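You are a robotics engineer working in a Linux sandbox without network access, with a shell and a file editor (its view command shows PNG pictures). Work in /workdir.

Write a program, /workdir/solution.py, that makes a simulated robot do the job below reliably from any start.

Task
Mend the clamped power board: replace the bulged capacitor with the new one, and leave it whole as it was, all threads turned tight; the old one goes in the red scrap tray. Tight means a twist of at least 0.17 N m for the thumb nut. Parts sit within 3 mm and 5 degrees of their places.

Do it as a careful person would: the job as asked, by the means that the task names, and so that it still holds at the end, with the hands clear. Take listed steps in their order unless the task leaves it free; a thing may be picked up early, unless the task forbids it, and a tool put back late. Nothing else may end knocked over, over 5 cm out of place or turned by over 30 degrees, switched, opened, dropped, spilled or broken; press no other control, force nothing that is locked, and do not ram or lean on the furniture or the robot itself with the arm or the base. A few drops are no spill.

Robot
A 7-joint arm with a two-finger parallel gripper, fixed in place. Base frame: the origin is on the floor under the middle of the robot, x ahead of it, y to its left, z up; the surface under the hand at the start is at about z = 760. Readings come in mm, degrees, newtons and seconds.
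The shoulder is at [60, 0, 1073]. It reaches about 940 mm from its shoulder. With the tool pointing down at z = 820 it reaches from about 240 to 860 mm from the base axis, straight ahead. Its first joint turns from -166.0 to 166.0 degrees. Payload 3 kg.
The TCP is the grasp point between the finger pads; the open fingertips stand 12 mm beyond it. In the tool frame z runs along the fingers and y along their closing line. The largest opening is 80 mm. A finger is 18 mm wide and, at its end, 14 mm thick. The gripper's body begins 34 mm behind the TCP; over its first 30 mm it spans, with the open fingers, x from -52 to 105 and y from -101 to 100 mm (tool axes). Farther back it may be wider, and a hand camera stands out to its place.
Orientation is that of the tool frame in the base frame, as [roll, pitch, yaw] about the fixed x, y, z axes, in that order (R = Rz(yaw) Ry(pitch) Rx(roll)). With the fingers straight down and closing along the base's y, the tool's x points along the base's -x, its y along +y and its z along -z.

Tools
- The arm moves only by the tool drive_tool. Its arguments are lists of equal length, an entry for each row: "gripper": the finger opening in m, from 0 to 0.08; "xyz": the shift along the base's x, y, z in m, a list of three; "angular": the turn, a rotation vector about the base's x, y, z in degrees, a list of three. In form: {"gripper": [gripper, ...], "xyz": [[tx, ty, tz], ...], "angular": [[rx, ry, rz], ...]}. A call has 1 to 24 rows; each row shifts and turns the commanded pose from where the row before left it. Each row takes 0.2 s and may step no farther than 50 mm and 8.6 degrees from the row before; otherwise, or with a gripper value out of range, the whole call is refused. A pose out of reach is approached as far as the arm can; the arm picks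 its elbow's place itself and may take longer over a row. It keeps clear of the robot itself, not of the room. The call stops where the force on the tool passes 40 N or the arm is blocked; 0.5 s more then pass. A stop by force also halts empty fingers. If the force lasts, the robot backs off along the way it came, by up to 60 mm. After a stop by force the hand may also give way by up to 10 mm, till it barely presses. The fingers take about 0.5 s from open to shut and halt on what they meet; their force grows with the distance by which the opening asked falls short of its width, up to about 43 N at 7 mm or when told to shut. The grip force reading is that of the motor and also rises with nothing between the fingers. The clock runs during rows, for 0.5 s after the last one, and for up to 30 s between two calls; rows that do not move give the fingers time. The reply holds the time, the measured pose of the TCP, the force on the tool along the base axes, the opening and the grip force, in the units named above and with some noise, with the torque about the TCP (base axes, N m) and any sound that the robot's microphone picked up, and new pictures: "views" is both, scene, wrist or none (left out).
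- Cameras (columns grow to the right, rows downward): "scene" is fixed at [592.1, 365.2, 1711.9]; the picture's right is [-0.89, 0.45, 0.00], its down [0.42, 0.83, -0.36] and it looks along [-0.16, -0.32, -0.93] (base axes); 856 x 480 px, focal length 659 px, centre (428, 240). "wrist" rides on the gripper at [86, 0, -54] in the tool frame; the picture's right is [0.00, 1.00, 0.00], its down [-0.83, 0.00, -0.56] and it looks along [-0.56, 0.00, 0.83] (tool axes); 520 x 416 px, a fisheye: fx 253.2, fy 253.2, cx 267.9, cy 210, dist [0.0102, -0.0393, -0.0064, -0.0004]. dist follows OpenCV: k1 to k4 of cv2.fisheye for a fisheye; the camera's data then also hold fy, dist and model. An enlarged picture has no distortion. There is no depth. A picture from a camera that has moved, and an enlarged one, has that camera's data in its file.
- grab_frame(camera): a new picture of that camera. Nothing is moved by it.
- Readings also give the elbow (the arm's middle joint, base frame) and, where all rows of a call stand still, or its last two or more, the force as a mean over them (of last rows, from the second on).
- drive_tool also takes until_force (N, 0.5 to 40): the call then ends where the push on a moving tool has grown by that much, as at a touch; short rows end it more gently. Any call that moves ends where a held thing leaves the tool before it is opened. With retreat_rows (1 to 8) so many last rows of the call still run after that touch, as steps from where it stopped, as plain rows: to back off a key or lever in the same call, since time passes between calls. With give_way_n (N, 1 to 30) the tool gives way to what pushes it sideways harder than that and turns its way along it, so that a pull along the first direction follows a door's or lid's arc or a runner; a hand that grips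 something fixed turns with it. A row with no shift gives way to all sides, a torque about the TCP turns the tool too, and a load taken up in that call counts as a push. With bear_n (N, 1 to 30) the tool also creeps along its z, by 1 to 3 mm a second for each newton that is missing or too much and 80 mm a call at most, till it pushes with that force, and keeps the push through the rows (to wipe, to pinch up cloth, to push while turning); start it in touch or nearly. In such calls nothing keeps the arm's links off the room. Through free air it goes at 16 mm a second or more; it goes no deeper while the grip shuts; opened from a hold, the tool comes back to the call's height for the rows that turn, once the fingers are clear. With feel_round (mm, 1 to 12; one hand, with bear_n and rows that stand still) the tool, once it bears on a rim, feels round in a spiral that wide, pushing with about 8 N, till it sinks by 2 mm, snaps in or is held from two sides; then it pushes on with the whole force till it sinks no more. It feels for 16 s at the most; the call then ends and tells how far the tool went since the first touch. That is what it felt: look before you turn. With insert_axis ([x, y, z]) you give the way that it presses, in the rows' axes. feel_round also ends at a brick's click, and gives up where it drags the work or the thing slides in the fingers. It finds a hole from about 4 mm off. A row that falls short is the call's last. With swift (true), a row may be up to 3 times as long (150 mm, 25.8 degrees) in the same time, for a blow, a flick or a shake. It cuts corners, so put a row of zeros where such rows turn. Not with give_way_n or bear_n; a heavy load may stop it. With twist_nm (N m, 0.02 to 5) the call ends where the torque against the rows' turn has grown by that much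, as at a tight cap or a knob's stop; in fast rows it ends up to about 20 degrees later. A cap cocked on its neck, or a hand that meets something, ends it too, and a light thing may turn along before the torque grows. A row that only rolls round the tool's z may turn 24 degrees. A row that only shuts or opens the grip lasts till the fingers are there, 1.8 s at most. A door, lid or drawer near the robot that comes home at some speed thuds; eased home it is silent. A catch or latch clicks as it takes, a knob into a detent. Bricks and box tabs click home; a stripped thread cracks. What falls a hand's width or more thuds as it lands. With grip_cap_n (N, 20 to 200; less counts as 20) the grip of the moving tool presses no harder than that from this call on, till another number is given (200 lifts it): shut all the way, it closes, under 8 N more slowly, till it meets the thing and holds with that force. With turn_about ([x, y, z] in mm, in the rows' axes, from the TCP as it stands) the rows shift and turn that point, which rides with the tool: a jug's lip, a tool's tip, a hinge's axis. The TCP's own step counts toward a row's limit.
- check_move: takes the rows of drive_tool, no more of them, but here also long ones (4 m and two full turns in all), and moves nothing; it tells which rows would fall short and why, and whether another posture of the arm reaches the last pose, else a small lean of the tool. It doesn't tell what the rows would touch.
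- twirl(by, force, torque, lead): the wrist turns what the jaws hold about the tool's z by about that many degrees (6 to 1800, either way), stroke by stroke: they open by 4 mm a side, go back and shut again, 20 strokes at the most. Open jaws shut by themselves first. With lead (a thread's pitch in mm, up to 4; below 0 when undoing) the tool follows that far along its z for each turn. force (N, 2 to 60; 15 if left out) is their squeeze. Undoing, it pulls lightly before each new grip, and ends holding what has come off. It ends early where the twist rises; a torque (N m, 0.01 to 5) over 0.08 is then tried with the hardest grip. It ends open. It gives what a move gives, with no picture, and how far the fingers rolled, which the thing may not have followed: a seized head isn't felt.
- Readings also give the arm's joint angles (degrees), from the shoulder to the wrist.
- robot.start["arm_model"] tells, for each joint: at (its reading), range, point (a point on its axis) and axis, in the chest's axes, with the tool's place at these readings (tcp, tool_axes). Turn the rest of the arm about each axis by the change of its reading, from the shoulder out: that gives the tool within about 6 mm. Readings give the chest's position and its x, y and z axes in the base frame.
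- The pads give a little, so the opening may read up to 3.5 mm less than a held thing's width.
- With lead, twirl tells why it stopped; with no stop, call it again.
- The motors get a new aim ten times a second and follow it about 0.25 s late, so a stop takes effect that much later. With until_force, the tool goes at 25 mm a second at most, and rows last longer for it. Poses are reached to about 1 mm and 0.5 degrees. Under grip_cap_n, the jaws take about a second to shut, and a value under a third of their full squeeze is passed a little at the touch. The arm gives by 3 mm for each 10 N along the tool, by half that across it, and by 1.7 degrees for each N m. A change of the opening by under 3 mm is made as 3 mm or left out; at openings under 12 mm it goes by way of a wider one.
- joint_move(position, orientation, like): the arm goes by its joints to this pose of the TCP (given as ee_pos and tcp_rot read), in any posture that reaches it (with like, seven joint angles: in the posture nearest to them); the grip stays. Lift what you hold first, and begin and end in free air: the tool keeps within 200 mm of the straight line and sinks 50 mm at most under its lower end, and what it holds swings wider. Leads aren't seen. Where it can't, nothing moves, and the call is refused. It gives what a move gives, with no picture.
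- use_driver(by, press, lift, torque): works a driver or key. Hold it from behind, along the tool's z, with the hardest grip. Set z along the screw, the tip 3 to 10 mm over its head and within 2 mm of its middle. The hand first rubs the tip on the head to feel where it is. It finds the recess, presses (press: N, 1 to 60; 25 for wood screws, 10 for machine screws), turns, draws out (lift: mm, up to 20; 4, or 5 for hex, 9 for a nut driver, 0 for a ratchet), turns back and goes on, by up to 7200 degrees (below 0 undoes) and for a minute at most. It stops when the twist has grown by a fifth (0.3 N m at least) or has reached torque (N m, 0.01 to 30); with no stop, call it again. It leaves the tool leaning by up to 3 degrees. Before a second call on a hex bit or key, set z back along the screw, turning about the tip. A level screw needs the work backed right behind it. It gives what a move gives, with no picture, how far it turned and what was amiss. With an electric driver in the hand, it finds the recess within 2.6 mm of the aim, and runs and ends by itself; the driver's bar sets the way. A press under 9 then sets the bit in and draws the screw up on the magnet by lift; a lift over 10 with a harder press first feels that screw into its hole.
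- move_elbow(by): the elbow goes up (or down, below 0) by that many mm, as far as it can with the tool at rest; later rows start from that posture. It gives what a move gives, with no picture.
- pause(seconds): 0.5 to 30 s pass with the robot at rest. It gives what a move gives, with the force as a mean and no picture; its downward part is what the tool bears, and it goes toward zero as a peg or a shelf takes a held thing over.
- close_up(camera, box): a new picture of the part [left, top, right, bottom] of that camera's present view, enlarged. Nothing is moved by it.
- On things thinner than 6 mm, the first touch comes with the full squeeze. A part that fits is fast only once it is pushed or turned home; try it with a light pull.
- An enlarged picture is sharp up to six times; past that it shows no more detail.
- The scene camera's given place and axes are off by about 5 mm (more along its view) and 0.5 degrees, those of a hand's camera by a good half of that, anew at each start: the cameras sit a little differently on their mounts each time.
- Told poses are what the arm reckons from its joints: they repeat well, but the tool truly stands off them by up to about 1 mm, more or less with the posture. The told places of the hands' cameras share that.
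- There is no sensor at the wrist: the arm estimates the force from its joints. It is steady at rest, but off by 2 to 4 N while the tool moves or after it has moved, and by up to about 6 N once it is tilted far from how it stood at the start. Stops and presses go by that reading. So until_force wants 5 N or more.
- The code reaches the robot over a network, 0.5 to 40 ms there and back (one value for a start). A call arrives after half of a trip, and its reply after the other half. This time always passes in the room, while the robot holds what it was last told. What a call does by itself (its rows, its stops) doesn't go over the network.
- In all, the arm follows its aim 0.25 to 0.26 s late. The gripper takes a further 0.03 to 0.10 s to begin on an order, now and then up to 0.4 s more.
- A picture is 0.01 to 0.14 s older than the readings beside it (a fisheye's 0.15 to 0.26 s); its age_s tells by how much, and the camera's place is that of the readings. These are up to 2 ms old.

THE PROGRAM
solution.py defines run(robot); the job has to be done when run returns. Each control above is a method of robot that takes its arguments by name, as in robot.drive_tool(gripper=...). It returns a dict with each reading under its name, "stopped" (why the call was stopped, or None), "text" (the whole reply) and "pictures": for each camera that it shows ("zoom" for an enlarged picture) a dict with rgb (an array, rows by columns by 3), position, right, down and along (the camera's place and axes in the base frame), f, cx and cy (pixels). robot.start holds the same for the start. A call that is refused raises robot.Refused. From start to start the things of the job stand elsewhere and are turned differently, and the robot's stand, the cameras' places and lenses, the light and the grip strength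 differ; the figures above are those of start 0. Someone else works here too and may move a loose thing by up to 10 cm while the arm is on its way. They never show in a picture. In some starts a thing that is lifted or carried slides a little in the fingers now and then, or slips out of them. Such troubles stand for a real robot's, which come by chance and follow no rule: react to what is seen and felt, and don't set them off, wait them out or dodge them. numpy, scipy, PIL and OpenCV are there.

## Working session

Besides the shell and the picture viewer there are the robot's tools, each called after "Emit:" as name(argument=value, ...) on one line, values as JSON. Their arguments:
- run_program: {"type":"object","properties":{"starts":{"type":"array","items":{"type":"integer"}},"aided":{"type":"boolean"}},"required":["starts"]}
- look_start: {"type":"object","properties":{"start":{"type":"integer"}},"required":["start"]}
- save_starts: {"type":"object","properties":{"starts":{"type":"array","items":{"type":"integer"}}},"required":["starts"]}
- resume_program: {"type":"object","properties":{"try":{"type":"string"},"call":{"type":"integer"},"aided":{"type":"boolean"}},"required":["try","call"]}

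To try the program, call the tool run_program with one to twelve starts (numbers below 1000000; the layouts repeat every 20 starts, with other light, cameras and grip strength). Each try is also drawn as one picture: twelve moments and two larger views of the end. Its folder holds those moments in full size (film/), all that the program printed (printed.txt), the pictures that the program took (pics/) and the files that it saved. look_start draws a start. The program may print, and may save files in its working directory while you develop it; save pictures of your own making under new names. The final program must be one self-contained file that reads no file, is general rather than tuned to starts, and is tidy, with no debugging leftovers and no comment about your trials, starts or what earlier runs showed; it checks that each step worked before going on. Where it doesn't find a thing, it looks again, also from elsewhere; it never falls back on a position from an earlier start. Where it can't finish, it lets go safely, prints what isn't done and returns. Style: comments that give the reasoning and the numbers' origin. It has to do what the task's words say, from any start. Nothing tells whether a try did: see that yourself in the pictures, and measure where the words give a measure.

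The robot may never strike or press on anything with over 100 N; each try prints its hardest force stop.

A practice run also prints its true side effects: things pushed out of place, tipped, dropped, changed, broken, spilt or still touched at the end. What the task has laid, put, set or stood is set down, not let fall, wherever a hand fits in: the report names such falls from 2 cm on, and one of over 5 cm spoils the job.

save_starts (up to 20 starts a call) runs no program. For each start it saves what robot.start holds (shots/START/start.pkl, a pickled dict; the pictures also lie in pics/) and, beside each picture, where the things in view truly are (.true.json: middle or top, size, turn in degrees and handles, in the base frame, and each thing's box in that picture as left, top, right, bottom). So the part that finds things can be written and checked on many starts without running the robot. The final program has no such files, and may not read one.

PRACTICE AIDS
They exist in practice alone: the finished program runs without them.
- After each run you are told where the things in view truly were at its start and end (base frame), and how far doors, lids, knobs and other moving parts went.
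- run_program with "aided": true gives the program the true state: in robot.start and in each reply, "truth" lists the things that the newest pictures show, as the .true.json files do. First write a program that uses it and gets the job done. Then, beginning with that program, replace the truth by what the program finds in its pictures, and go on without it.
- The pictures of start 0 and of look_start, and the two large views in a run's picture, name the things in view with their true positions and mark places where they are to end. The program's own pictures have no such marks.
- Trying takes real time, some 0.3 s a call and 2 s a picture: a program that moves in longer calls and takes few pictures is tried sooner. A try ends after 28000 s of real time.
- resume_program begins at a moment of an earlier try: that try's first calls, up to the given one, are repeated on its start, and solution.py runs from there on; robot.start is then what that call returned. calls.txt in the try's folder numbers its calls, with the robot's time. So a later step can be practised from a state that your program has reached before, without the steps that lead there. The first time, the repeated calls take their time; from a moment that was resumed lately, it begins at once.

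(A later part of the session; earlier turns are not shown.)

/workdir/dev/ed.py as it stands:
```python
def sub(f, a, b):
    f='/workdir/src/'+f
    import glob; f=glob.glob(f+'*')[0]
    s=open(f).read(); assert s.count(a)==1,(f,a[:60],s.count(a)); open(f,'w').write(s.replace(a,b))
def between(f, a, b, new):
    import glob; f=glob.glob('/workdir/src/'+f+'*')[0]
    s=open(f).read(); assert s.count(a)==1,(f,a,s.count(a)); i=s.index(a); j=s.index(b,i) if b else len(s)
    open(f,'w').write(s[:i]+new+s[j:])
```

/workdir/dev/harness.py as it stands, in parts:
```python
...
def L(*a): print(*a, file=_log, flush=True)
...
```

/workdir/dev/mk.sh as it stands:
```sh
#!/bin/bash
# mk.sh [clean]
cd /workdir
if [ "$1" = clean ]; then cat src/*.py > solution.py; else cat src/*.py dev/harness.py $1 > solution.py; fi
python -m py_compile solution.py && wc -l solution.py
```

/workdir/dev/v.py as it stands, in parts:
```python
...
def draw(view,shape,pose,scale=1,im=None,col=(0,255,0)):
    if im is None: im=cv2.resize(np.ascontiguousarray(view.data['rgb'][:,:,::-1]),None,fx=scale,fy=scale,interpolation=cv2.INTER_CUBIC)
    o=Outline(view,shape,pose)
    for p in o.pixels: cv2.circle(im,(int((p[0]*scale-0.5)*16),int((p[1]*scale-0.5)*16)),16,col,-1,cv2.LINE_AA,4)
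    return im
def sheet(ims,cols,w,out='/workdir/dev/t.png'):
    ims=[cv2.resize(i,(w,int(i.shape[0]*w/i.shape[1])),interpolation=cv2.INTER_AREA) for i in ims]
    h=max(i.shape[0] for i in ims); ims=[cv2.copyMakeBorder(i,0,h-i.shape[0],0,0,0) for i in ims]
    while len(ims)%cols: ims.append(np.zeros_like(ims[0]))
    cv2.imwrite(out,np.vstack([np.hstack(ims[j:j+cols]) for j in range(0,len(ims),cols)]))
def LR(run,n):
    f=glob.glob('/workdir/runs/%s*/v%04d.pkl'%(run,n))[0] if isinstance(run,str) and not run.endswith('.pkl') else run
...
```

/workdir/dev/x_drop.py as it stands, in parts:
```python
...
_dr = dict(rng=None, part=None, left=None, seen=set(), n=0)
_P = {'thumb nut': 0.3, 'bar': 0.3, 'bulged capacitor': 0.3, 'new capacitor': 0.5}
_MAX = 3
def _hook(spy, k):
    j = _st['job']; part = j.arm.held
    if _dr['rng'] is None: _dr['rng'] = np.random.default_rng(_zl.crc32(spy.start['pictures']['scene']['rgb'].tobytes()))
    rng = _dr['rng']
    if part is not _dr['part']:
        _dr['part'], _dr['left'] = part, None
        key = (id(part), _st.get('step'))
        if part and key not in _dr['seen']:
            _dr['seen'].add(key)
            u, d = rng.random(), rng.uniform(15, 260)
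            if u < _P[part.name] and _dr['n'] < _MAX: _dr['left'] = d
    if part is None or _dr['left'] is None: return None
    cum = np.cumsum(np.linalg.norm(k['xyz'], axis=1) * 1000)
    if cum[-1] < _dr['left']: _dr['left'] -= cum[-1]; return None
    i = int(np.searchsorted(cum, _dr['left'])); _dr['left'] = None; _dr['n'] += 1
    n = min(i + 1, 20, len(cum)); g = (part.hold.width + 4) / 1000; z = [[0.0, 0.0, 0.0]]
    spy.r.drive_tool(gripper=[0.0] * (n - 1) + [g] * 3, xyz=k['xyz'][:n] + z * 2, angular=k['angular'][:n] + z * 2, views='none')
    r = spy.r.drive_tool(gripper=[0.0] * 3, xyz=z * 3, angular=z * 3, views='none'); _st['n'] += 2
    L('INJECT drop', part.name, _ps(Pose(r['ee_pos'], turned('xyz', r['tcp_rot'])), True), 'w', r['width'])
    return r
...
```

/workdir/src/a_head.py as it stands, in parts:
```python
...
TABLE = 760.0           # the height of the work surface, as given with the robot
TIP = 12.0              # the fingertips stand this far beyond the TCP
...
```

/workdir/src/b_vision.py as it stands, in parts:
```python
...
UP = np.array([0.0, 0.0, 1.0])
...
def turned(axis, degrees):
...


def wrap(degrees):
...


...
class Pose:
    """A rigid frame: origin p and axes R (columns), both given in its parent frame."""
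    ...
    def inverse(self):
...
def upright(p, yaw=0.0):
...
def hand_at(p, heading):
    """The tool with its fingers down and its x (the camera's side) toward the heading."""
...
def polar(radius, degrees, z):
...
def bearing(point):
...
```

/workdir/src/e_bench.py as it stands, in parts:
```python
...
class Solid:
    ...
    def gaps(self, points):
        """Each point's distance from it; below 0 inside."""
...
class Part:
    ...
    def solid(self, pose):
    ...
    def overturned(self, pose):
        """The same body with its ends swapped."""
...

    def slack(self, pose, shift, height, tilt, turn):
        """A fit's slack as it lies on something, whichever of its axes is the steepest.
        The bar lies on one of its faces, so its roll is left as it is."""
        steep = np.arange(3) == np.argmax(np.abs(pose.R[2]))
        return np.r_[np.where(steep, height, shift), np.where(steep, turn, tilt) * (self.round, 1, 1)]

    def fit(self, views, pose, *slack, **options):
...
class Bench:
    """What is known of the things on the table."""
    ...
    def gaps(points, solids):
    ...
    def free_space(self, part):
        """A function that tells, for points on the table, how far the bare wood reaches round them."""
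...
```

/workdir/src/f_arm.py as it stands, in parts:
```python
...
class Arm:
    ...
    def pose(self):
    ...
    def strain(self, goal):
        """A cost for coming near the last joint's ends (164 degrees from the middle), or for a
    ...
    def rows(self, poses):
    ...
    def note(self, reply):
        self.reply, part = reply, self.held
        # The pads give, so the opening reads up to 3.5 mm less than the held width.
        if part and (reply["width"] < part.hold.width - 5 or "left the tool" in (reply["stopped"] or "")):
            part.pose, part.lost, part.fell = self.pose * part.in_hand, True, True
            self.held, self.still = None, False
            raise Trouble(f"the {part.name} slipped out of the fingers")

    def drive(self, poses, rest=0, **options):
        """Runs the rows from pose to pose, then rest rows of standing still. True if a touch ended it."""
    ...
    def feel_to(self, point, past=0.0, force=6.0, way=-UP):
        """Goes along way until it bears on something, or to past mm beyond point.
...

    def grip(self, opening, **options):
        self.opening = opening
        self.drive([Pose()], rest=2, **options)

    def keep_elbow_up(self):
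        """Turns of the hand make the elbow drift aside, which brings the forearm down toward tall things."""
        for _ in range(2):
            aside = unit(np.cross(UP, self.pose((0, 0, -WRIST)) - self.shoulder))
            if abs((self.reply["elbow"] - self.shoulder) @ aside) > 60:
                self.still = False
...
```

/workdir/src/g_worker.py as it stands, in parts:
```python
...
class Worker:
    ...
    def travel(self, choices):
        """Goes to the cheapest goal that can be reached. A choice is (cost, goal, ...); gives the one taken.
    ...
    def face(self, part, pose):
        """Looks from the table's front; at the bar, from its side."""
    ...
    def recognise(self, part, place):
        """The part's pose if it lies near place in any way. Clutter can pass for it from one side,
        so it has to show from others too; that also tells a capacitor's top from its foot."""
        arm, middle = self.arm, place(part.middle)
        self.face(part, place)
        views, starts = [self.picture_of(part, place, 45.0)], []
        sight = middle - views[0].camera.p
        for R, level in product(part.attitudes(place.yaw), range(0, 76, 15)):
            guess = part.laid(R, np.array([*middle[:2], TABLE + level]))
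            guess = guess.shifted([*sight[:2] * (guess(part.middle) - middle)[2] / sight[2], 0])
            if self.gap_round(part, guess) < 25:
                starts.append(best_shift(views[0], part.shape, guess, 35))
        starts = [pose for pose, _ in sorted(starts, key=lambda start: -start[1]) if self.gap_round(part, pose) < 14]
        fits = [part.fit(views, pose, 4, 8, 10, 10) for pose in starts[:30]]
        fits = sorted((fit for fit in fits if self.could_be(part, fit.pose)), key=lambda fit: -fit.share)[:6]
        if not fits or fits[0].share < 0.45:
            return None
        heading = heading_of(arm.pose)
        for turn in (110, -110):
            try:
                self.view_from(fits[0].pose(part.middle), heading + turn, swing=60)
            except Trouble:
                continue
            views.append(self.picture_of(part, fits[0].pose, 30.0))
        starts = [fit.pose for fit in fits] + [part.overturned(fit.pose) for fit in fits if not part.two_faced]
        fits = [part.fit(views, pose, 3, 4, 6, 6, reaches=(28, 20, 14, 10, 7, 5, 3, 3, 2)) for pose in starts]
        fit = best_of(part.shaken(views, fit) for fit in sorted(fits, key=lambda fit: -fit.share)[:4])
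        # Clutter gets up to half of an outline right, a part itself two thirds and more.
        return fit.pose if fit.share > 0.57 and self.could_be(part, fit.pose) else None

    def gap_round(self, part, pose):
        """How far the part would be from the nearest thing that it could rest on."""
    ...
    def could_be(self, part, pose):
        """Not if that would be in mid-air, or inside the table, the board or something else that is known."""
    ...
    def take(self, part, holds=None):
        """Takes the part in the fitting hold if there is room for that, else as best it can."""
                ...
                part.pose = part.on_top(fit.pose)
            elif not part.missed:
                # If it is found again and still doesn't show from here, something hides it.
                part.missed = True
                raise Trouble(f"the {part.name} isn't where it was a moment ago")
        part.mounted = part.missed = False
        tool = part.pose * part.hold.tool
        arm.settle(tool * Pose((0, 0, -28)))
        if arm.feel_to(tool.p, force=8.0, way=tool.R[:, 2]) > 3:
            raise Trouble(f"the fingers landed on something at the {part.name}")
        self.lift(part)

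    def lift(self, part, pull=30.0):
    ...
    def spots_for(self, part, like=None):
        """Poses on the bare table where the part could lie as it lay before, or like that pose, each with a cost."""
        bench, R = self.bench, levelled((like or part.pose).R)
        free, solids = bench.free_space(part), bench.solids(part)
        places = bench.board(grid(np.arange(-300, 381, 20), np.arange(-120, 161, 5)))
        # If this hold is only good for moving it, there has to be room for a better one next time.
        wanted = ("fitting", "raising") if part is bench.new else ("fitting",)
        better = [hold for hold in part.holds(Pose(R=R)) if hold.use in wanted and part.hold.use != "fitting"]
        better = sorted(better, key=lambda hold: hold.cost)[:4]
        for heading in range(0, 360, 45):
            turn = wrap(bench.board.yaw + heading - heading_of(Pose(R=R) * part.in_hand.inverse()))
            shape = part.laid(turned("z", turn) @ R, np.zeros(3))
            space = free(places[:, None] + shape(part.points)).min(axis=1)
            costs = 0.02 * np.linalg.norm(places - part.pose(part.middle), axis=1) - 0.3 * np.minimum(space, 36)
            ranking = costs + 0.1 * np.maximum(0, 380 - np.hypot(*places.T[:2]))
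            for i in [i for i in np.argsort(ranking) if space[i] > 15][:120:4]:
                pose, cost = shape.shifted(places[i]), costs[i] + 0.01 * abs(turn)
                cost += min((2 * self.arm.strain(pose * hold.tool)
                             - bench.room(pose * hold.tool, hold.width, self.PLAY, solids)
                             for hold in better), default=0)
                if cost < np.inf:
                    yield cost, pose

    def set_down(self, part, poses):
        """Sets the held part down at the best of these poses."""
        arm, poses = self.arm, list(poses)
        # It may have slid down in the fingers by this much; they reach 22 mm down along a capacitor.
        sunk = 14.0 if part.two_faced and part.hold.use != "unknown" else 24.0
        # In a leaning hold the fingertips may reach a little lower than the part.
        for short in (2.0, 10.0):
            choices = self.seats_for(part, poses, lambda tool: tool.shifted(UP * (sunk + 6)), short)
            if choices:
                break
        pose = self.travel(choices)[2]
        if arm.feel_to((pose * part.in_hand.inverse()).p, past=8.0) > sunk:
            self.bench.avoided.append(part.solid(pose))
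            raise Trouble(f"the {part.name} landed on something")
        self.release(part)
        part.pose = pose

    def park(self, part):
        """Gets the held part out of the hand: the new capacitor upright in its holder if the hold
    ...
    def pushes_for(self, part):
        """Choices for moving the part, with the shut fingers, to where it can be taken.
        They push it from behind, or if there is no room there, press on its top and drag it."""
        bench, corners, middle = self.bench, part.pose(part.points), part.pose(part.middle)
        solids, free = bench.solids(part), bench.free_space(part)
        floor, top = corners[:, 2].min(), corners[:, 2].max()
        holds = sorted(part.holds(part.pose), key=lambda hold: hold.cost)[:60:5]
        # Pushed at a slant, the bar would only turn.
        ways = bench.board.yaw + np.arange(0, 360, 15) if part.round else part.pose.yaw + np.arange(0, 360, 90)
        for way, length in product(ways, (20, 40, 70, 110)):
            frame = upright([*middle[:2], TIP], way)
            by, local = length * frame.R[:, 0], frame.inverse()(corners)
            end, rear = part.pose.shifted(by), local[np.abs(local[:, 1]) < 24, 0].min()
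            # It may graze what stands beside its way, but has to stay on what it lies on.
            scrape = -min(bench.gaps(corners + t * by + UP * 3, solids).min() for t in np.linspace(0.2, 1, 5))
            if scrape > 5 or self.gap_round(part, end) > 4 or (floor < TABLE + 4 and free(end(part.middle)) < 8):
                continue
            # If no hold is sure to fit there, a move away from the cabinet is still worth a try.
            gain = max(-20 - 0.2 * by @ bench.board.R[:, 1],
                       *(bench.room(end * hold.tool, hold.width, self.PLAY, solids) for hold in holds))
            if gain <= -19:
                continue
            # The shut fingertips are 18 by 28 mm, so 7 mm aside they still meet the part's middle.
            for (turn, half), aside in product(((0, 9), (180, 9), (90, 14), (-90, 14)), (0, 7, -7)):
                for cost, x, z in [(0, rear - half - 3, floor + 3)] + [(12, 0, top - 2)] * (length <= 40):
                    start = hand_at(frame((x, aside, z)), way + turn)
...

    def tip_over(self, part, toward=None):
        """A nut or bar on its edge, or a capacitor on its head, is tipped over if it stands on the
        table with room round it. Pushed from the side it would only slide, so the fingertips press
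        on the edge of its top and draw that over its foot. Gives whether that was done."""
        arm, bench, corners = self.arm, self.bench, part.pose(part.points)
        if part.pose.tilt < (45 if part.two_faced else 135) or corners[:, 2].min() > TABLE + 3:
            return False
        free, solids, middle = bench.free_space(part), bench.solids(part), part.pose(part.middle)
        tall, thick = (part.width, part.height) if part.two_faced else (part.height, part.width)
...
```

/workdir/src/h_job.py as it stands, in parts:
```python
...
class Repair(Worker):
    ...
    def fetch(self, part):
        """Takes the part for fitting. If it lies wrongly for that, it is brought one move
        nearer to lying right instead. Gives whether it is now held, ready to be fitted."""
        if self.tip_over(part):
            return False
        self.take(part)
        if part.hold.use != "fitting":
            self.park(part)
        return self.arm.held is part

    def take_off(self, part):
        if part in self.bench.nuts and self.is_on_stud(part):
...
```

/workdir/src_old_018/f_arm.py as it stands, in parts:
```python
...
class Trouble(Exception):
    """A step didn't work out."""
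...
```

```bash
cd /workdir; cat dev/t_rec.py; cat dev/v.py | head -30; sed -n '68,80p' src/c_shapes.py; grep -n "^def best_shift" -A22 src/b_vision.py; sed -n 5,17p src/e_bench.py; sed -n '/def twirl/,/^$/p' src/f_arm.py
```

```text
# t_rec.py runglob [part-name]
exec(open('/workdir/dev/v.py').read())
exec(open('/workdir/src/g_worker.py').read())
import re, time
from multiprocessing import Pool
cases=[]
for f in sorted(glob.glob('/workdir/runs/%s/log.txt'%sys.argv[1])):
    ls=open(f).read().split('\n'); run=f.split('/')[-2]; ns=[]
    for l in ls:
        m=re.match(r'(\d+) (close_up|grab_frame) .*recognise',l)
        if m: ns.append(int(m.group(1)))
        m=re.match(r'\s+>> recognise (.*) at \((\S+) (\S+) (\S+)\|(\S+) ',l)
        if m:
            if len(sys.argv)<3 or sys.argv[2] in m.group(1): cases.append((run,ns,m.group(1),[float(x) for x in m.groups()[1:]]))
            ns=[]
if len(sys.argv)>3: cases=[cases[int(i)] for i in sys.argv[3].split(',')]
last=[None]
_b=best_of
def best_of(f): last[0]=_b(f); return last[0]
class W(Worker):
    def __init__(s,views): s.views=list(views); s.bench=Bench(); s.arm=type('A',(),dict(pose=views[0].tool))
    def face(s,*a,**k): pass
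    def view_from(s,*a,**k):
        if not s.views: raise Trouble()
    def picture_of(s,*a): return s.views.pop(0)
def one(c):
    run,ns,name,at=c; t0=time.process_time(); last[0]=None
    views=[LR(run,n) for n in ns]; b=views[0].board; w=W(views); w.bench.board=b
    part={p.name:p for p in w.bench.parts}[name]; part.home=b*Pose((0,0,500))
    T=pickle.load(open(glob.glob('/workdir/runs/%s/v%04d.pkl'%(run,ns[0]))[0],'rb'))['truth'] or []
    place=b*upright(at[:3],at[3]); middle=place(part.middle)
    T=[t for t in T if name in t['name']]; t=min(T,key=lambda t:np.linalg.norm(np.array(t['centre'])-middle)) if T else None
    r=w.recognise(part,place); fit=last[0]
    if fit is None: return '%s %s %s none'%(run,ns,name[:6]),[]
    P=b.inverse()*fit.pose
    ims=[draw(v,part.shape,fit.pose) for v in views]
    return '%s %s %s %s %.2f mid %s tilt %.0f z->%.0f | truth %s t%s cpu %.0f'%(run,ns,name[:6],'OK' if r else '--',fit.share,P(part.middle).round(0),P.tilt,bearing(P.R[:,2]),t and b.inverse()(t['centre']).round(0),t and t['tilt'],time.process_time()-t0), ims
cv2.setNumThreads(1)
with Pool(os.cpu_count()) as p: R=p.map(one,cases,1)
for r in R: print(r[0])
pickle.dump(R,open('/tmp/rec.pkl','wb'))
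import pickle, json, glob, os, sys
for f in sorted(glob.glob('/workdir/src/[a-e]_*.py')): exec(compile(open(f).read(),f,'exec'))
np.set_printoptions(suppress=True,precision=2,linewidth=170)
def LV(n,err=np.zeros(6)):
    d=pickle.load(open(n+'.pkl','rb')); v=View(d['pic'],err); v.tool=Pose(d['p'],d['R']); return v
def draw(view,shape,pose,scale=1,im=None,col=(0,255,0)):
    if im is None: im=cv2.resize(np.ascontiguousarray(view.data['rgb'][:,:,::-1]),None,fx=scale,fy=scale,interpolation=cv2.INTER_CUBIC)
    o=Outline(view,shape,pose)
    for p in o.pixels: cv2.circle(im,(int((p[0]*scale-0.5)*16),int((p[1]*scale-0.5)*16)),16,col,-1,cv2.LINE_AA,4)
    return im
def sheet(ims,cols,w,out='/workdir/dev/t.png'):
    ims=[cv2.resize(i,(w,int(i.shape[0]*w/i.shape[1])),interpolation=cv2.INTER_AREA) for i in ims]
    h=max(i.shape[0] for i in ims); ims=[cv2.copyMakeBorder(i,0,h-i.shape[0],0,0,0) for i in ims]
    while len(ims)%cols: ims.append(np.zeros_like(ims[0]))
    cv2.imwrite(out,np.vstack([np.hstack(ims[j:j+cols]) for j in range(0,len(ims),cols)]))
def LR(run,n):
    f=glob.glob('/workdir/runs/%s*/v%04d.pkl'%(run,n))[0] if isinstance(run,str) and not run.endswith('.pkl') else run
    d=pickle.load(open(f,'rb')); pic=dict(d['pic']); pic['rgb']=cv2.imdecode(pic['rgb'],1)[:,:,::-1].copy()
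    v=View(pic,d['err']); v.tool=Pose(d['p'],d['R']); v.who=d['who']; v.board=d['board'] and Pose(*d['board']); return v
def bar_shape(eye):
    """The bar is polished. Only the face that is up shows, and brightly; the others mirror the table."""
    roll = 90 * round(bearing((eye[2], -eye[1])) / 90)
    x, (y, z) = BAR_LENGTH / 2, np.roll((BAR_WIDTH / 2, BAR_HEIGHT / 2), roll // 90)
    # The edges are rounded, so the outline lies half a millimetre under the face.
    corners = np.array([(-x, -y, z), (x, -y, z), (x, y, z), (-x, y, z), (-x, -y, z)]) - 0.5 * UP
    edges = [line(name, a + unit(b - a), b - unit(b - a), -1, n)
             for a, b, (name, n) in zip(corners, corners[1:], [("side", 32), ("end", 14)] * 2)]
    if roll % 180 == 0:
        edges += [arc("hole", 3.75, (side * STUD_X, 0, z), 1, n=28) for side in (1, -1)]
    return placed(edges, Pose((0, 0, -BAR_HEIGHT / 2), turned("x", roll)))


200:def best_shift(view, shape, pose, reach):
201-    """Slides the outline over the picture by up to reach mm; gives the pose where it fits best."""
202-    outline = Outline(view, shape, pose)
203-    if len(outline.points) < 10:
204-        return pose, 0.0
205-    mm = np.linalg.norm(pose.p - view.camera.p) / view.focal[0]
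206-    stride = max(1.0, round(reach / mm / 22))
207-    steps = np.arange(-reach / mm, reach / mm + stride, stride)
208-    shifts = np.stack(np.meshgrid(steps, steps), axis=-1).reshape(1, -1, 2)
209-    relative = outline.contrast(shifts, max(1.2, stride))[1]
210-    score = (relative / (np.abs(relative) + 0.15)).sum(axis=0) / len(outline.all_names)
211-    # The pixel shift is turned into a level shift, as things lie on level surfaces.
212-    slope = (view.project(pose.p + np.eye(3)[:2]) - view.project(pose.p)).T
213-    shift = np.linalg.lstsq(slope, shifts[0, np.argmax(score)], rcond=None)[0]
214-    return pose.shifted([*shift, 0.0]), score.max()
215-
216-
217-class Fit:
218-    """Pulls a shape's outline onto the edges in one or more views. slack tells how far the
219-    pose may well be from the guess: mm along and degrees about its own axes, 0 for fixed."""
220-
221-    def __init__(self, views, shape, guess, slack, reaches=(14, 10, 7, 5, 3, 3, 2)):
222-        slack = np.array(slack, float)
class Trouble(Exception):
    """A step didn't work out. The step is given up when the same trouble has come this often."""
    patience = 6


class Blocked(Trouble):
    """The arm didn't get where it was sent."""


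class Missing(Trouble):
    """A whole search of the table found nothing."""
    patience = 3

    def twirl(self, **options):
        """Gives why it stopped and how far the fingers rolled."""
        self.still = False
        self.note(self.robot.twirl(**options))
        return self.reply["stopped"] or "", abs(self.reply.get("fingers rolled", 0.0))
```

```bash
cd /workdir && cat > dev/t_dbg.py <<'E'
exec(open('/workdir/dev/v.py').read())
views=[LR('080_start2057',n) for n in (148,153,157)]; b=views[0].board; bar=Bench().bar
home=b*Pose((0.6,0.5,74))
f=bar.fit(views,home,3,4,6,6); print((b.inverse()*f.pose).p,f.share,f.shares)
for v in views:
    g=bar.fit([v],home,3,4,6,6); print((b.inverse()*g.pose).p,g.share,g.shares)
wrong=b*Pose((0.6,-6.2,67.6),turned('x',90))
ims=[draw(v,bar.shape,f.pose) for v in views]+[draw(v,bar.shape,wrong) for v in views]
sheet(ims,3,520)
E
python dev/t_dbg.py
```

```text
[ 0.21  0.38 74.04] 0.8468468468468469 {np.str_('side'): np.float64(0.9375), np.str_('hole'): np.float64(0.7083333333333334), np.str_('end'): np.float64(0.9166666666666666)}
[ 0.5   0.37 74.12] 0.9054054054054054 {np.str_('side'): np.float64(0.9375), np.str_('hole'): np.float64(0.8214285714285714), np.str_('end'): np.float64(1.0)}
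[ 0.2   0.45 73.92] 0.8108108108108109 {np.str_('side'): np.float64(0.9375), np.str_('hole'): np.float64(0.5714285714285714), np.str_('end'): np.float64(1.0)}
[ 0.43  0.24 73.97] 0.777027027027027 {np.str_('side'): np.float64(0.9375), np.str_('hole'): np.float64(0.5535714285714286), np.str_('end'): np.float64(0.8571428571428571)}
```

View /workdir/dev/t.png

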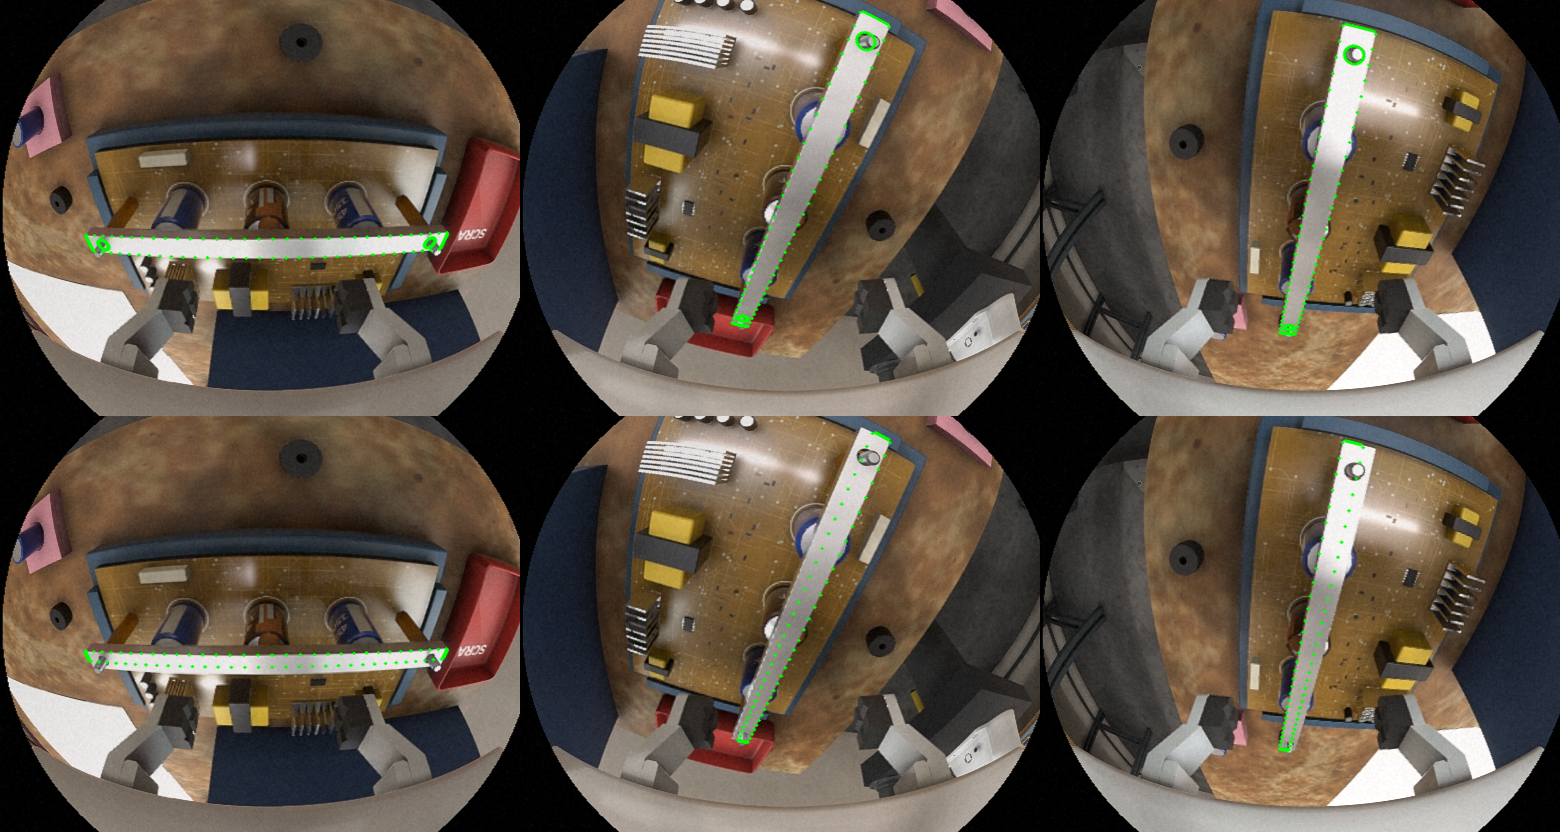

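```bash
cd /workdir && python - <<'E'
exec(open('dev/ed.py').read())
# look-alikes
sub('e_','''    def slack(self, pose, shift, height, tilt, turn):
''','''    def look_alikes(self, pose):
        """Other poses with much the same outline: a capacitor with its ends swapped, the bar on its next face."""
        if self.round:
            return [] if self.two_faced else [self.overturned(pose)]
        return [pose * Pose(self.middle + (0, y, 0), turned("x", 90)) * Pose(-self.middle) for y in (0, 3, -3)]

    def needs_tipping(self, pose):
        """A nut or the bar on its edge, or a capacitor on its head."""
        return pose.tilt > (45 if self.two_faced else 135)

    def slack(self, pose, shift, height, tilt, turn):
''')
sub('g_','''        starts = [pose for pose, _ in sorted(starts, key=lambda start: -start[1]) if self.gap_round(part, pose) < 14]
        fits = [part.fit(views, pose, 4, 8, 10, 10) for pose in starts[:30]]
''','''        starts = [pose for pose, _ in sorted(starts, key=lambda start: -start[1]) if self.gap_round(part, pose) < 14]
        # What slips just as it is lifted falls back into its place.
        at_home = [part.home] * bool(np.linalg.norm((part.home.p - middle)[:2]) < 35)
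        fits = [part.fit(views, pose, 4, 8, 10, 10) for pose in at_home + starts[:30]]
''')
sub('g_','''        starts = [fit.pose for fit in fits] + [part.overturned(fit.pose) for fit in fits if not part.two_faced]
''','''        starts = [pose for fit in fits for pose in (fit.pose, *part.look_alikes(fit.pose))]
''')
# grip
sub('f_','''    def grip(self, opening, **options):
        self.opening = opening
        self.drive([Pose()], rest=2, **options)
''','''    def grip(self, opening, **options):
        """Sets the fingers. Their knock on a part can count as a force on the tool and stop the call
        with the part already held, so a stop is no trouble here: they are only told again."""
        self.opening, self.still = opening, True
        for _ in range(3):
            self.note(self.robot.drive_tool(**self.rows([Pose()] * 3), views="none", **options))
            if not self.reply["stopped"]:
                break
''')
sub('f_','''        if part and (reply["width"] < part.hold.width - 5 or "left the tool" in (reply["stopped"] or "")):
            part.pose, part.lost, part.fell''','''        if part and (reply["width"] < part.hold.width - 5 or "left the tool" in (reply["stopped"] or "")):
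            if 5 < reply["width"] < part.hold.width - 5:
                # Caught again by a thinner way across it, it still has to be set down.
                part.hold, self.still = part.hold._replace(width=reply["width"] + 1, use="unknown"), False
                raise Trouble(f"the {part.name} has turned in the fingers")
            part.pose, part.lost, part.fell''')
# doubt a pose that the fingers have proved wrong
sub('g_','''        if arm.feel_to(tool.p, force=8.0, way=tool.R[:, 2]) > 3:
            raise''','''        if arm.feel_to(tool.p, force=8.0, way=tool.R[:, 2]) > 3:
            # It may not lie as it seemed to, so it is looked at afresh from all sides.
            part.lost = True
            raise''')
# tipping
between('g_','''    def tip_over(self, part, toward=None):''','''        if choices:
            arm.opening = 0.0
            _, over, swing = self.travel(choices)''','''    def tippings(self, part, pose, free, toward=None):
        """Choices for tipping over a part that stands on the table at this pose. Pushed from the side
        it would only slide, so the fingertips press on the edge of its top and draw that over its foot."""
        bench, corners, middle = self.bench, pose(part.points), pose(part.middle)
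        solids = bench.solids(part)
        tall, thick = (part.width, part.height) if part.two_faced else (part.height, part.width)
        ways = bearing(pose.R[:, 2]) + np.arange(0, 360, 180 if part.two_faced else 45)
        for way in ways if toward is None else ways[np.abs(wrap(ways - toward)) < 90]:
            foot = upright([*middle[:2], TABLE], way) * Pose((thick / 2, 0, 0))
            # Each of the parts falls at 30 to 35 degrees. A fingertip's edge is 9 mm from the tool's axis.
            # With the touch a sixth of its height from the edge, little friction is needed at the foot.
            swing = [foot(turned("y", angle) @ (-tall / 6, 0, tall) + (9, 0, TIP)) for angle in range(0, 43, 6)]
            space = min(free(corners + polar(reach, way, 0)).min() for reach in (-tall, tall + 5))
            for heading in (way, way + 180) * bool(space > 5):
                room = min(bench.room(hand_at(point, heading), 0.0, 0.0, solids) for point in swing[::7])
                if room > 0:
                    yield -room - 0.2 * min(space, 40), hand_at(swing[0] + UP * 8, heading), swing

    def tip_over(self, part, toward=None):
        """Tips the part over if it needs that and stands on the table with room round it. Gives whether it did."""
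        arm, choices = self.arm, []
        if part.needs_tipping(part.pose) and part.pose(part.points)[:, 2].min() < TABLE + 3:
            choices = list(self.tippings(part, part.pose, self.bench.free_space(part), toward))
''')
sub('g_','''                             for hold in better), default=0)
                if cost < np.inf:
''','''                             for hold in better), default=0)
                if part is not bench.old and part.needs_tipping(pose):
                    cost += min((c + 2 * self.arm.strain(over) for c, over, _ in self.tippings(part, pose, free)),
                                default=50)
                if cost < np.inf:
''')
sub('g_','''            scrape = -min(bench.gaps(corners + t * by + UP * 3, solids).min() for t in np.linspace(0.2, 1, 5))
            if scrape > 5 or self.gap_round(part, end) > 4 or (floor < TABLE + 4 and free(end(part.middle)) < 8):
                continue
''','''            swept = np.vstack([corners + t * by + UP * 3 for t in np.linspace(1, 0, length // 5, endpoint=False)])
            scrape = -bench.gaps(swept, solids).min()
            if scrape > 4 or self.gap_round(part, end) > 4 or (floor < TABLE + 4 and free(end(part.middle)) < 8):
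                continue
            # Another loose part could be swept off the table, and may have been knocked aside since it was seen.
            if any(other.gaps(swept).min() < min(12, other.gaps(corners + UP * 3).min() - 1) for other in loose):
                continue
''')
sub('g_','''        floor, top = corners[:, 2].min(), corners[:, 2].max()
''','''        loose = [other.solid(other.pose) for other in bench.parts if other is not part and not other.mounted]
        floor, top = corners[:, 2].min(), corners[:, 2].max()
''')
sub('h_','''        self.take(part)
        if part.hold.use != "fitting":
            self.park(part)
''','''        self.take(part)
        if part.hold.use != "fitting":
            # It couldn't be taken properly where it lay, so it isn't to go back there.
            self.bench.avoided.append(part.solid(part.pose))
            self.park(part)
''')
E
sed -n '/def tippings/,$p' src/g_worker.py | tail -22; sed -n '/def rows/,/def note/p' src/f_arm.py; sed -n '/def take_stock/,/def calibrate/p;/def find_bulged/,/def is_on_stud/p' src/h_job.py; awk 'length>120' src/*.py
```

```text
            swing = [foot(turned("y", angle) @ (-tall / 6, 0, tall) + (9, 0, TIP)) for angle in range(0, 43, 6)]
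            space = min(free(corners + polar(reach, way, 0)).min() for reach in (-tall, tall + 5))
            for heading in (way, way + 180) * bool(space > 5):
                room = min(bench.room(hand_at(point, heading), 0.0, 0.0, solids) for point in swing[::7])
                if room > 0:
                    yield -room - 0.2 * min(space, 40), hand_at(swing[0] + UP * 8, heading), swing

    def tip_over(self, part, toward=None):
        """Tips the part over if it needs that and stands on the table with room round it. Gives whether it did."""
        arm, choices = self.arm, []
        if part.needs_tipping(part.pose) and part.pose(part.points)[:, 2].min() < TABLE + 3:
            choices = list(self.tippings(part, part.pose, self.bench.free_space(part), toward))
        if choices:
            arm.opening = 0.0
            _, over, swing = self.travel(choices)
            arm.settle(over)
            if arm.feel_to(swing[0], past=4.0, force=5.0) < 3:
                # 2 mm past the touch, the arm presses with about 7 N.
                arm.drive([Pose(swing[0] + UP * 2), *map(Pose, swing)], rest=1)
            arm.shift(UP * 30)
            part.lost = True
        return bool(choices)
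    def rows(self, poses):
        pairs = list(zip(poses, poses[1:]))
        return {"gripper": [self.opening / 1000] * len(pairs), "xyz": [((b.p - a.p) / 1000).tolist() for a, b in pairs],
                "angular": [Rotation.from_matrix(b.R @ a.R.T).as_rotvec(degrees=True).tolist() for a, b in pairs]}

    def reaches(self, poses):
        return "every row is in reach" in self.robot.check_move(**self.rows([self.pose, *poses]))["text"]

    def note(self, reply):
    def take_stock(self):
        """Finds the tray, the new capacitor, the bare wood and the bulged capacitor."""
        bench, self.overviews = self.bench, []
        views = [self.remember(x) for x in (-160, 160, 0)]
        if not (bench.tray and bench.holder):
            raise Trouble("the red tray or the new capacitor's holder isn't to be seen")
        bench.new.pose = upright(bench.holder.p + UP * CAP_TOP_IN_HOLDER, bench.board.yaw)
        bench.plan, bench.wood = find_wood(views[-1], bench.board)
        self.find_bulged()
        # The bar needs the longest free place, so that is kept for it.
        bar = bench.bar
        bar.hold = next(hold for hold in bar.holds(bar.pose) if hold.use == "fitting")
        bar.in_hand = bar.hold.tool.inverse()
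        choices = self.seats_for(bar, self.spots_for(bar), lambda tool: tool)
        if not choices:
            raise Trouble("there is no free place for the bar")
        bar.spot = min(choices, key=lambda c: c[0] + self.arm.strain(c[1]))[2]

    def calibrate(self):
    def find_bulged(self):
        """The sound capacitors are blue; the bulged one has leaked and is brown all over."""
        bench, board = self.bench, self.bench.board
        self.view_from(board((0, 0, 70)), board.yaw - 90, swing=0)
        view = self.arm.look_at(board((0, 0, 48)), 75)
        front = np.array([polar(12.4, a, z) for a in range(-140, -39, 5) for z in range(38, 60, 2)])
        blue = [np.percentile(blueness(view.colours(board(front + (x, 0, 0)))[0]), 85) for x in SOCKETS_X]
        brownest, *others = np.argsort(blue)
        if blue[others[0]] - blue[brownest] < 0.12:
            raise Trouble("no capacitor stands out as bulged")
        bench.old.pose = bench.old.home = bench.new.home = board * Pose((SOCKETS_X[brownest], 0, CAP_TOP))
        bench.fixed = [post(board, SOCKETS_X[i], CAP_WIDTH / 2, CAP_TOP) for i in others]

    # ------------------------------------------------------------ the nuts

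    @staticmethod
    def is_on_stud(nut):
```

```bash
cd /workdir && python - <<'E'
exec(open('dev/ed.py').read())
sub('h_','''            # It couldn't be taken properly where it lay, so it isn't to go back there.
            self.bench.avoided.append(part.solid(part.pose))
''','''            # It couldn't be taken properly where it lay, so it isn't to go back there.
            # The bar has too few places for that.
            self.bench.avoided += [part.solid(part.pose)] * part.round
''')
E
sed -i 's/w.bench.board=b$/w.bench.board=b; w.bench.fixed=[post(b,x,12.5,CAP_TOP) for x in SOCKETS_X] if name=="bar" else []; w.bench.tray=b*upright((-225,20,0))/' dev/t_rec.py
timeout 560 python dev/t_rec.py '080_*' bar | cut -c1-170
```

```text
080_start2051 [144, 148, 152] bar OK 0.86 mid [199.  10.  35.] tilt 17 z->124 | truth [199.  10.  36.] t19 cpu 12
080_start2051 [302, 306, 310] bar OK 0.97 mid [206.  -2.  18.] tilt 8 z->131 | truth [206.  -1.  18.] t8 cpu 14
080_start2052 [149, 153, 157] bar OK 0.96 mid [100. -61.   4.] tilt 0 z->90 | truth [100. -62.   4.] t0 cpu 12
080_start2052 [179, 183, 188] bar OK 0.96 mid [130. -59.   4.] tilt 0 z->-161 | truth [130. -59.   4.] t0 cpu 14
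080_start2052 [335, 339, 344] bar OK 0.97 mid [213. -87.   4.] tilt 0 z->-171 | truth [212. -88.   4.] t0 cpu 11
080_start2052 [366, 370, 374] bar -- 0.52 mid [-18. -45.  17.] tilt 90 z->-90 | truth [149. -88.   4.] t180 cpu 16
080_start2052 [378, 382, 386] bar -- 0.41 mid [ 18. -64.  57.] tilt 90 z->-90 | truth [149. -88.   4.] t180 cpu 17
080_start2052 [394, 398, 403] bar OK 0.96 mid [150. -88.   4.] tilt 0 z->49 | truth [149. -88.   4.] t180 cpu 9
080_start2053 [143, 147, 152] bar OK 0.98 mid [107. -76.   3.] tilt 0 z->-16 | truth [108. -77.   4.] t0 cpu 11
080_start2053 [276, 280, 285] bar OK 0.98 mid [112. -75.   3.] tilt 0 z->-50 | truth [113. -77.   4.] t0 cpu 13
080_start2053 [302, 306, 311] bar OK 0.79 mid [193. -86.   4.] tilt 0 z->-159 | truth [194. -87.   4.] t0 cpu 14
080_start2053 [319, 323, 328] bar -- 0.47 mid [110. -71.  47.] tilt 90 z->91 | truth [194. -87.   4.] t0 cpu 11
080_start2053 [332, 336, 340] bar OK 0.96 mid [193. -86.   4.] tilt 0 z->179 | truth [194. -87.   4.] t0 cpu 12
080_start2054 [148, 152, 157] bar OK 0.98 mid [ 62. -21.  36.] tilt 1 z->-175 | truth [ 62. -21.  37.] t179 cpu 11
080_start2054 [308, 312, 316] bar OK 0.99 mid [241. -94.   4.] tilt 0 z->179 | truth [242. -94.   4.] t180 cpu 9
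080_start2055 [147, 151, 155] bar OK 1.00 mid [ 76. -60.   6.] tilt 90 z->-90 | truth [ 74. -61.   6.] t90 cpu 10
080_start2055 [296, 300, 305] bar OK 0.97 mid [141. -98.   3.] tilt 0 z->90 | truth [139. -99.   4.] t180 cpu 14
080_start2055 [328, 332, 336] bar -- 0.45 mid [ 0. -8. 73.] tilt 91 z->-91 | truth [ 25. -91.   4.] t0 cpu 16
080_start2055 [340, 344, 348] bar -- 0.39 mid [-6. 29. 62.] tilt 89 z->-92 | truth [ 25. -91.   4.] t0 cpu 17
080_start2055 [356, 360, 365] bar OK 0.98 mid [ 27. -90.   3.] tilt 0 z->-91 | truth [ 25. -91.   4.] t0 cpu 11
080_start2055 [380, 384, 389] bar OK 0.98 mid [  31. -130.    3.] tilt 0 z->131 | truth [  30. -130.    4.] t0 cpu 10
080_start2056 [147, 152, 157] bar OK 0.99 mid [ 88. -74.   4.] tilt 0 z->66 | truth [ 90. -74.   4.] t180 cpu 14
080_start2056 [275, 279, 284] bar -- 0.45 mid [ 26. -72.  50.] tilt 90 z->-90 | truth [ 25. -90.   4.] t180 cpu 16
080_start2056 [293, 297, 303] bar -- 0.46 mid [ 25. -72.  51.] tilt 90 z->90 | truth [ 25. -90.   4.] t180 cpu 15
080_start2056 [307, 311, 316] bar OK 0.99 mid [ 23. -89.   4.] tilt 0 z->2 | truth [ 25. -90.   4.] t180 cpu 11
080_start2056 [339, 343, 348] bar OK 0.97 mid [161. -94.   4.] tilt 0 z->0 | truth [162. -94.   4.] t180 cpu 11
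080_start2057 [148, 153, 157] bar OK 0.84 mid [ 0.  0. 70.] tilt 180 z->-174 | truth [ 1.  1. 70.] t0 cpu 15
080_start2058 [147, 151, 155] bar OK 0.98 mid [-82. -48.  30.] tilt 2 z->8 | truth [-82. -48.  30.] t2 cpu 11
080_start2058 [308, 312, 316] bar OK 0.96 mid [-118.  -67.    4.] tilt 0 z->113 | truth [-117.  -67.    4.] t0 cpu 13
080_start2058 [333, 337, 341] bar -- 0.40 mid [-95. -60.  48.] tilt 90 z->-90 | truth [-188.  -76.    4.] t0 cpu 16
080_start2058 [345, 349, 353] bar -- 0.51 mid [-20. -55.  33.] tilt 90 z->-89 | truth [-188.  -76.    4.] t0 cpu 19
080_start2058 [363, 367, 371] bar OK 1.00 mid [-188.  -76.    4.] tilt 0 z->166 | truth [-188.  -76.    4.] t0 cpu 10
080_start2058 [415, 419, 423] bar OK 0.99 mid [-180.  -95.    4.] tilt 0 z->-82 | truth [-179.  -95.    4.] t0 cpu 10
080_start2058 [444, 448, 452] bar OK 0.98 mid [-180. -130.    6.] tilt 90 z->-88 | truth [-179. -130.    6.] t90 cpu 12
080_start2058 [519, 523, 527] bar OK 0.99 mid [261.  32.   4.] tilt 0 z->114 | truth [262.  32.   4.] t180 cpu 10
```

```bash
cd /workdir && python - <<'E'
exec(open('dev/ed.py').read())
sub('g_','''        return fit.pose if fit.share > 0.57 and self.could_be(part, fit.pose) else None
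''','''        return fit.pose if fit.share > max(0.57, part.least_share) and self.could_be(part, fit.pose) else None
''')
s=open('dev/x_drop.py').read()
s=s.replace("_P = {'thumb nut': 0.3, 'bar': 0.3, 'bulged capacitor': 0.3, 'new capacitor': 0.5}","_P = {'thumb nut': 0.55, 'bar': 0.35, 'bulged capacitor': 0.3, 'new capacitor': 0.3}").replace("_MAX = 3","_MAX = 3")
s=s.replace("            if u < _P[part.name]","            if rng.random() < 0.3: d = 16.0\n            if u < _P[part.name]")
s=s.replace("    if part is not _dr['part']:","""    if part is None and 'grip_cap_n' in k and not _dr.get('stop'):
        _dr['stop'] = 1; r = dict(spy.r.drive_tool(**k)); _st['n'] += 1; L('INJECT grip stop'); r['stopped'] = 'stopped in row 1: the force on the tool passed its limit at 40 N'; return r
    if part is not _dr['part']:""")
open('dev/x_mix.py','w').write(s)
E
dev/mk.sh dev/x_mix.py
```

```text
1958 solution.py
```

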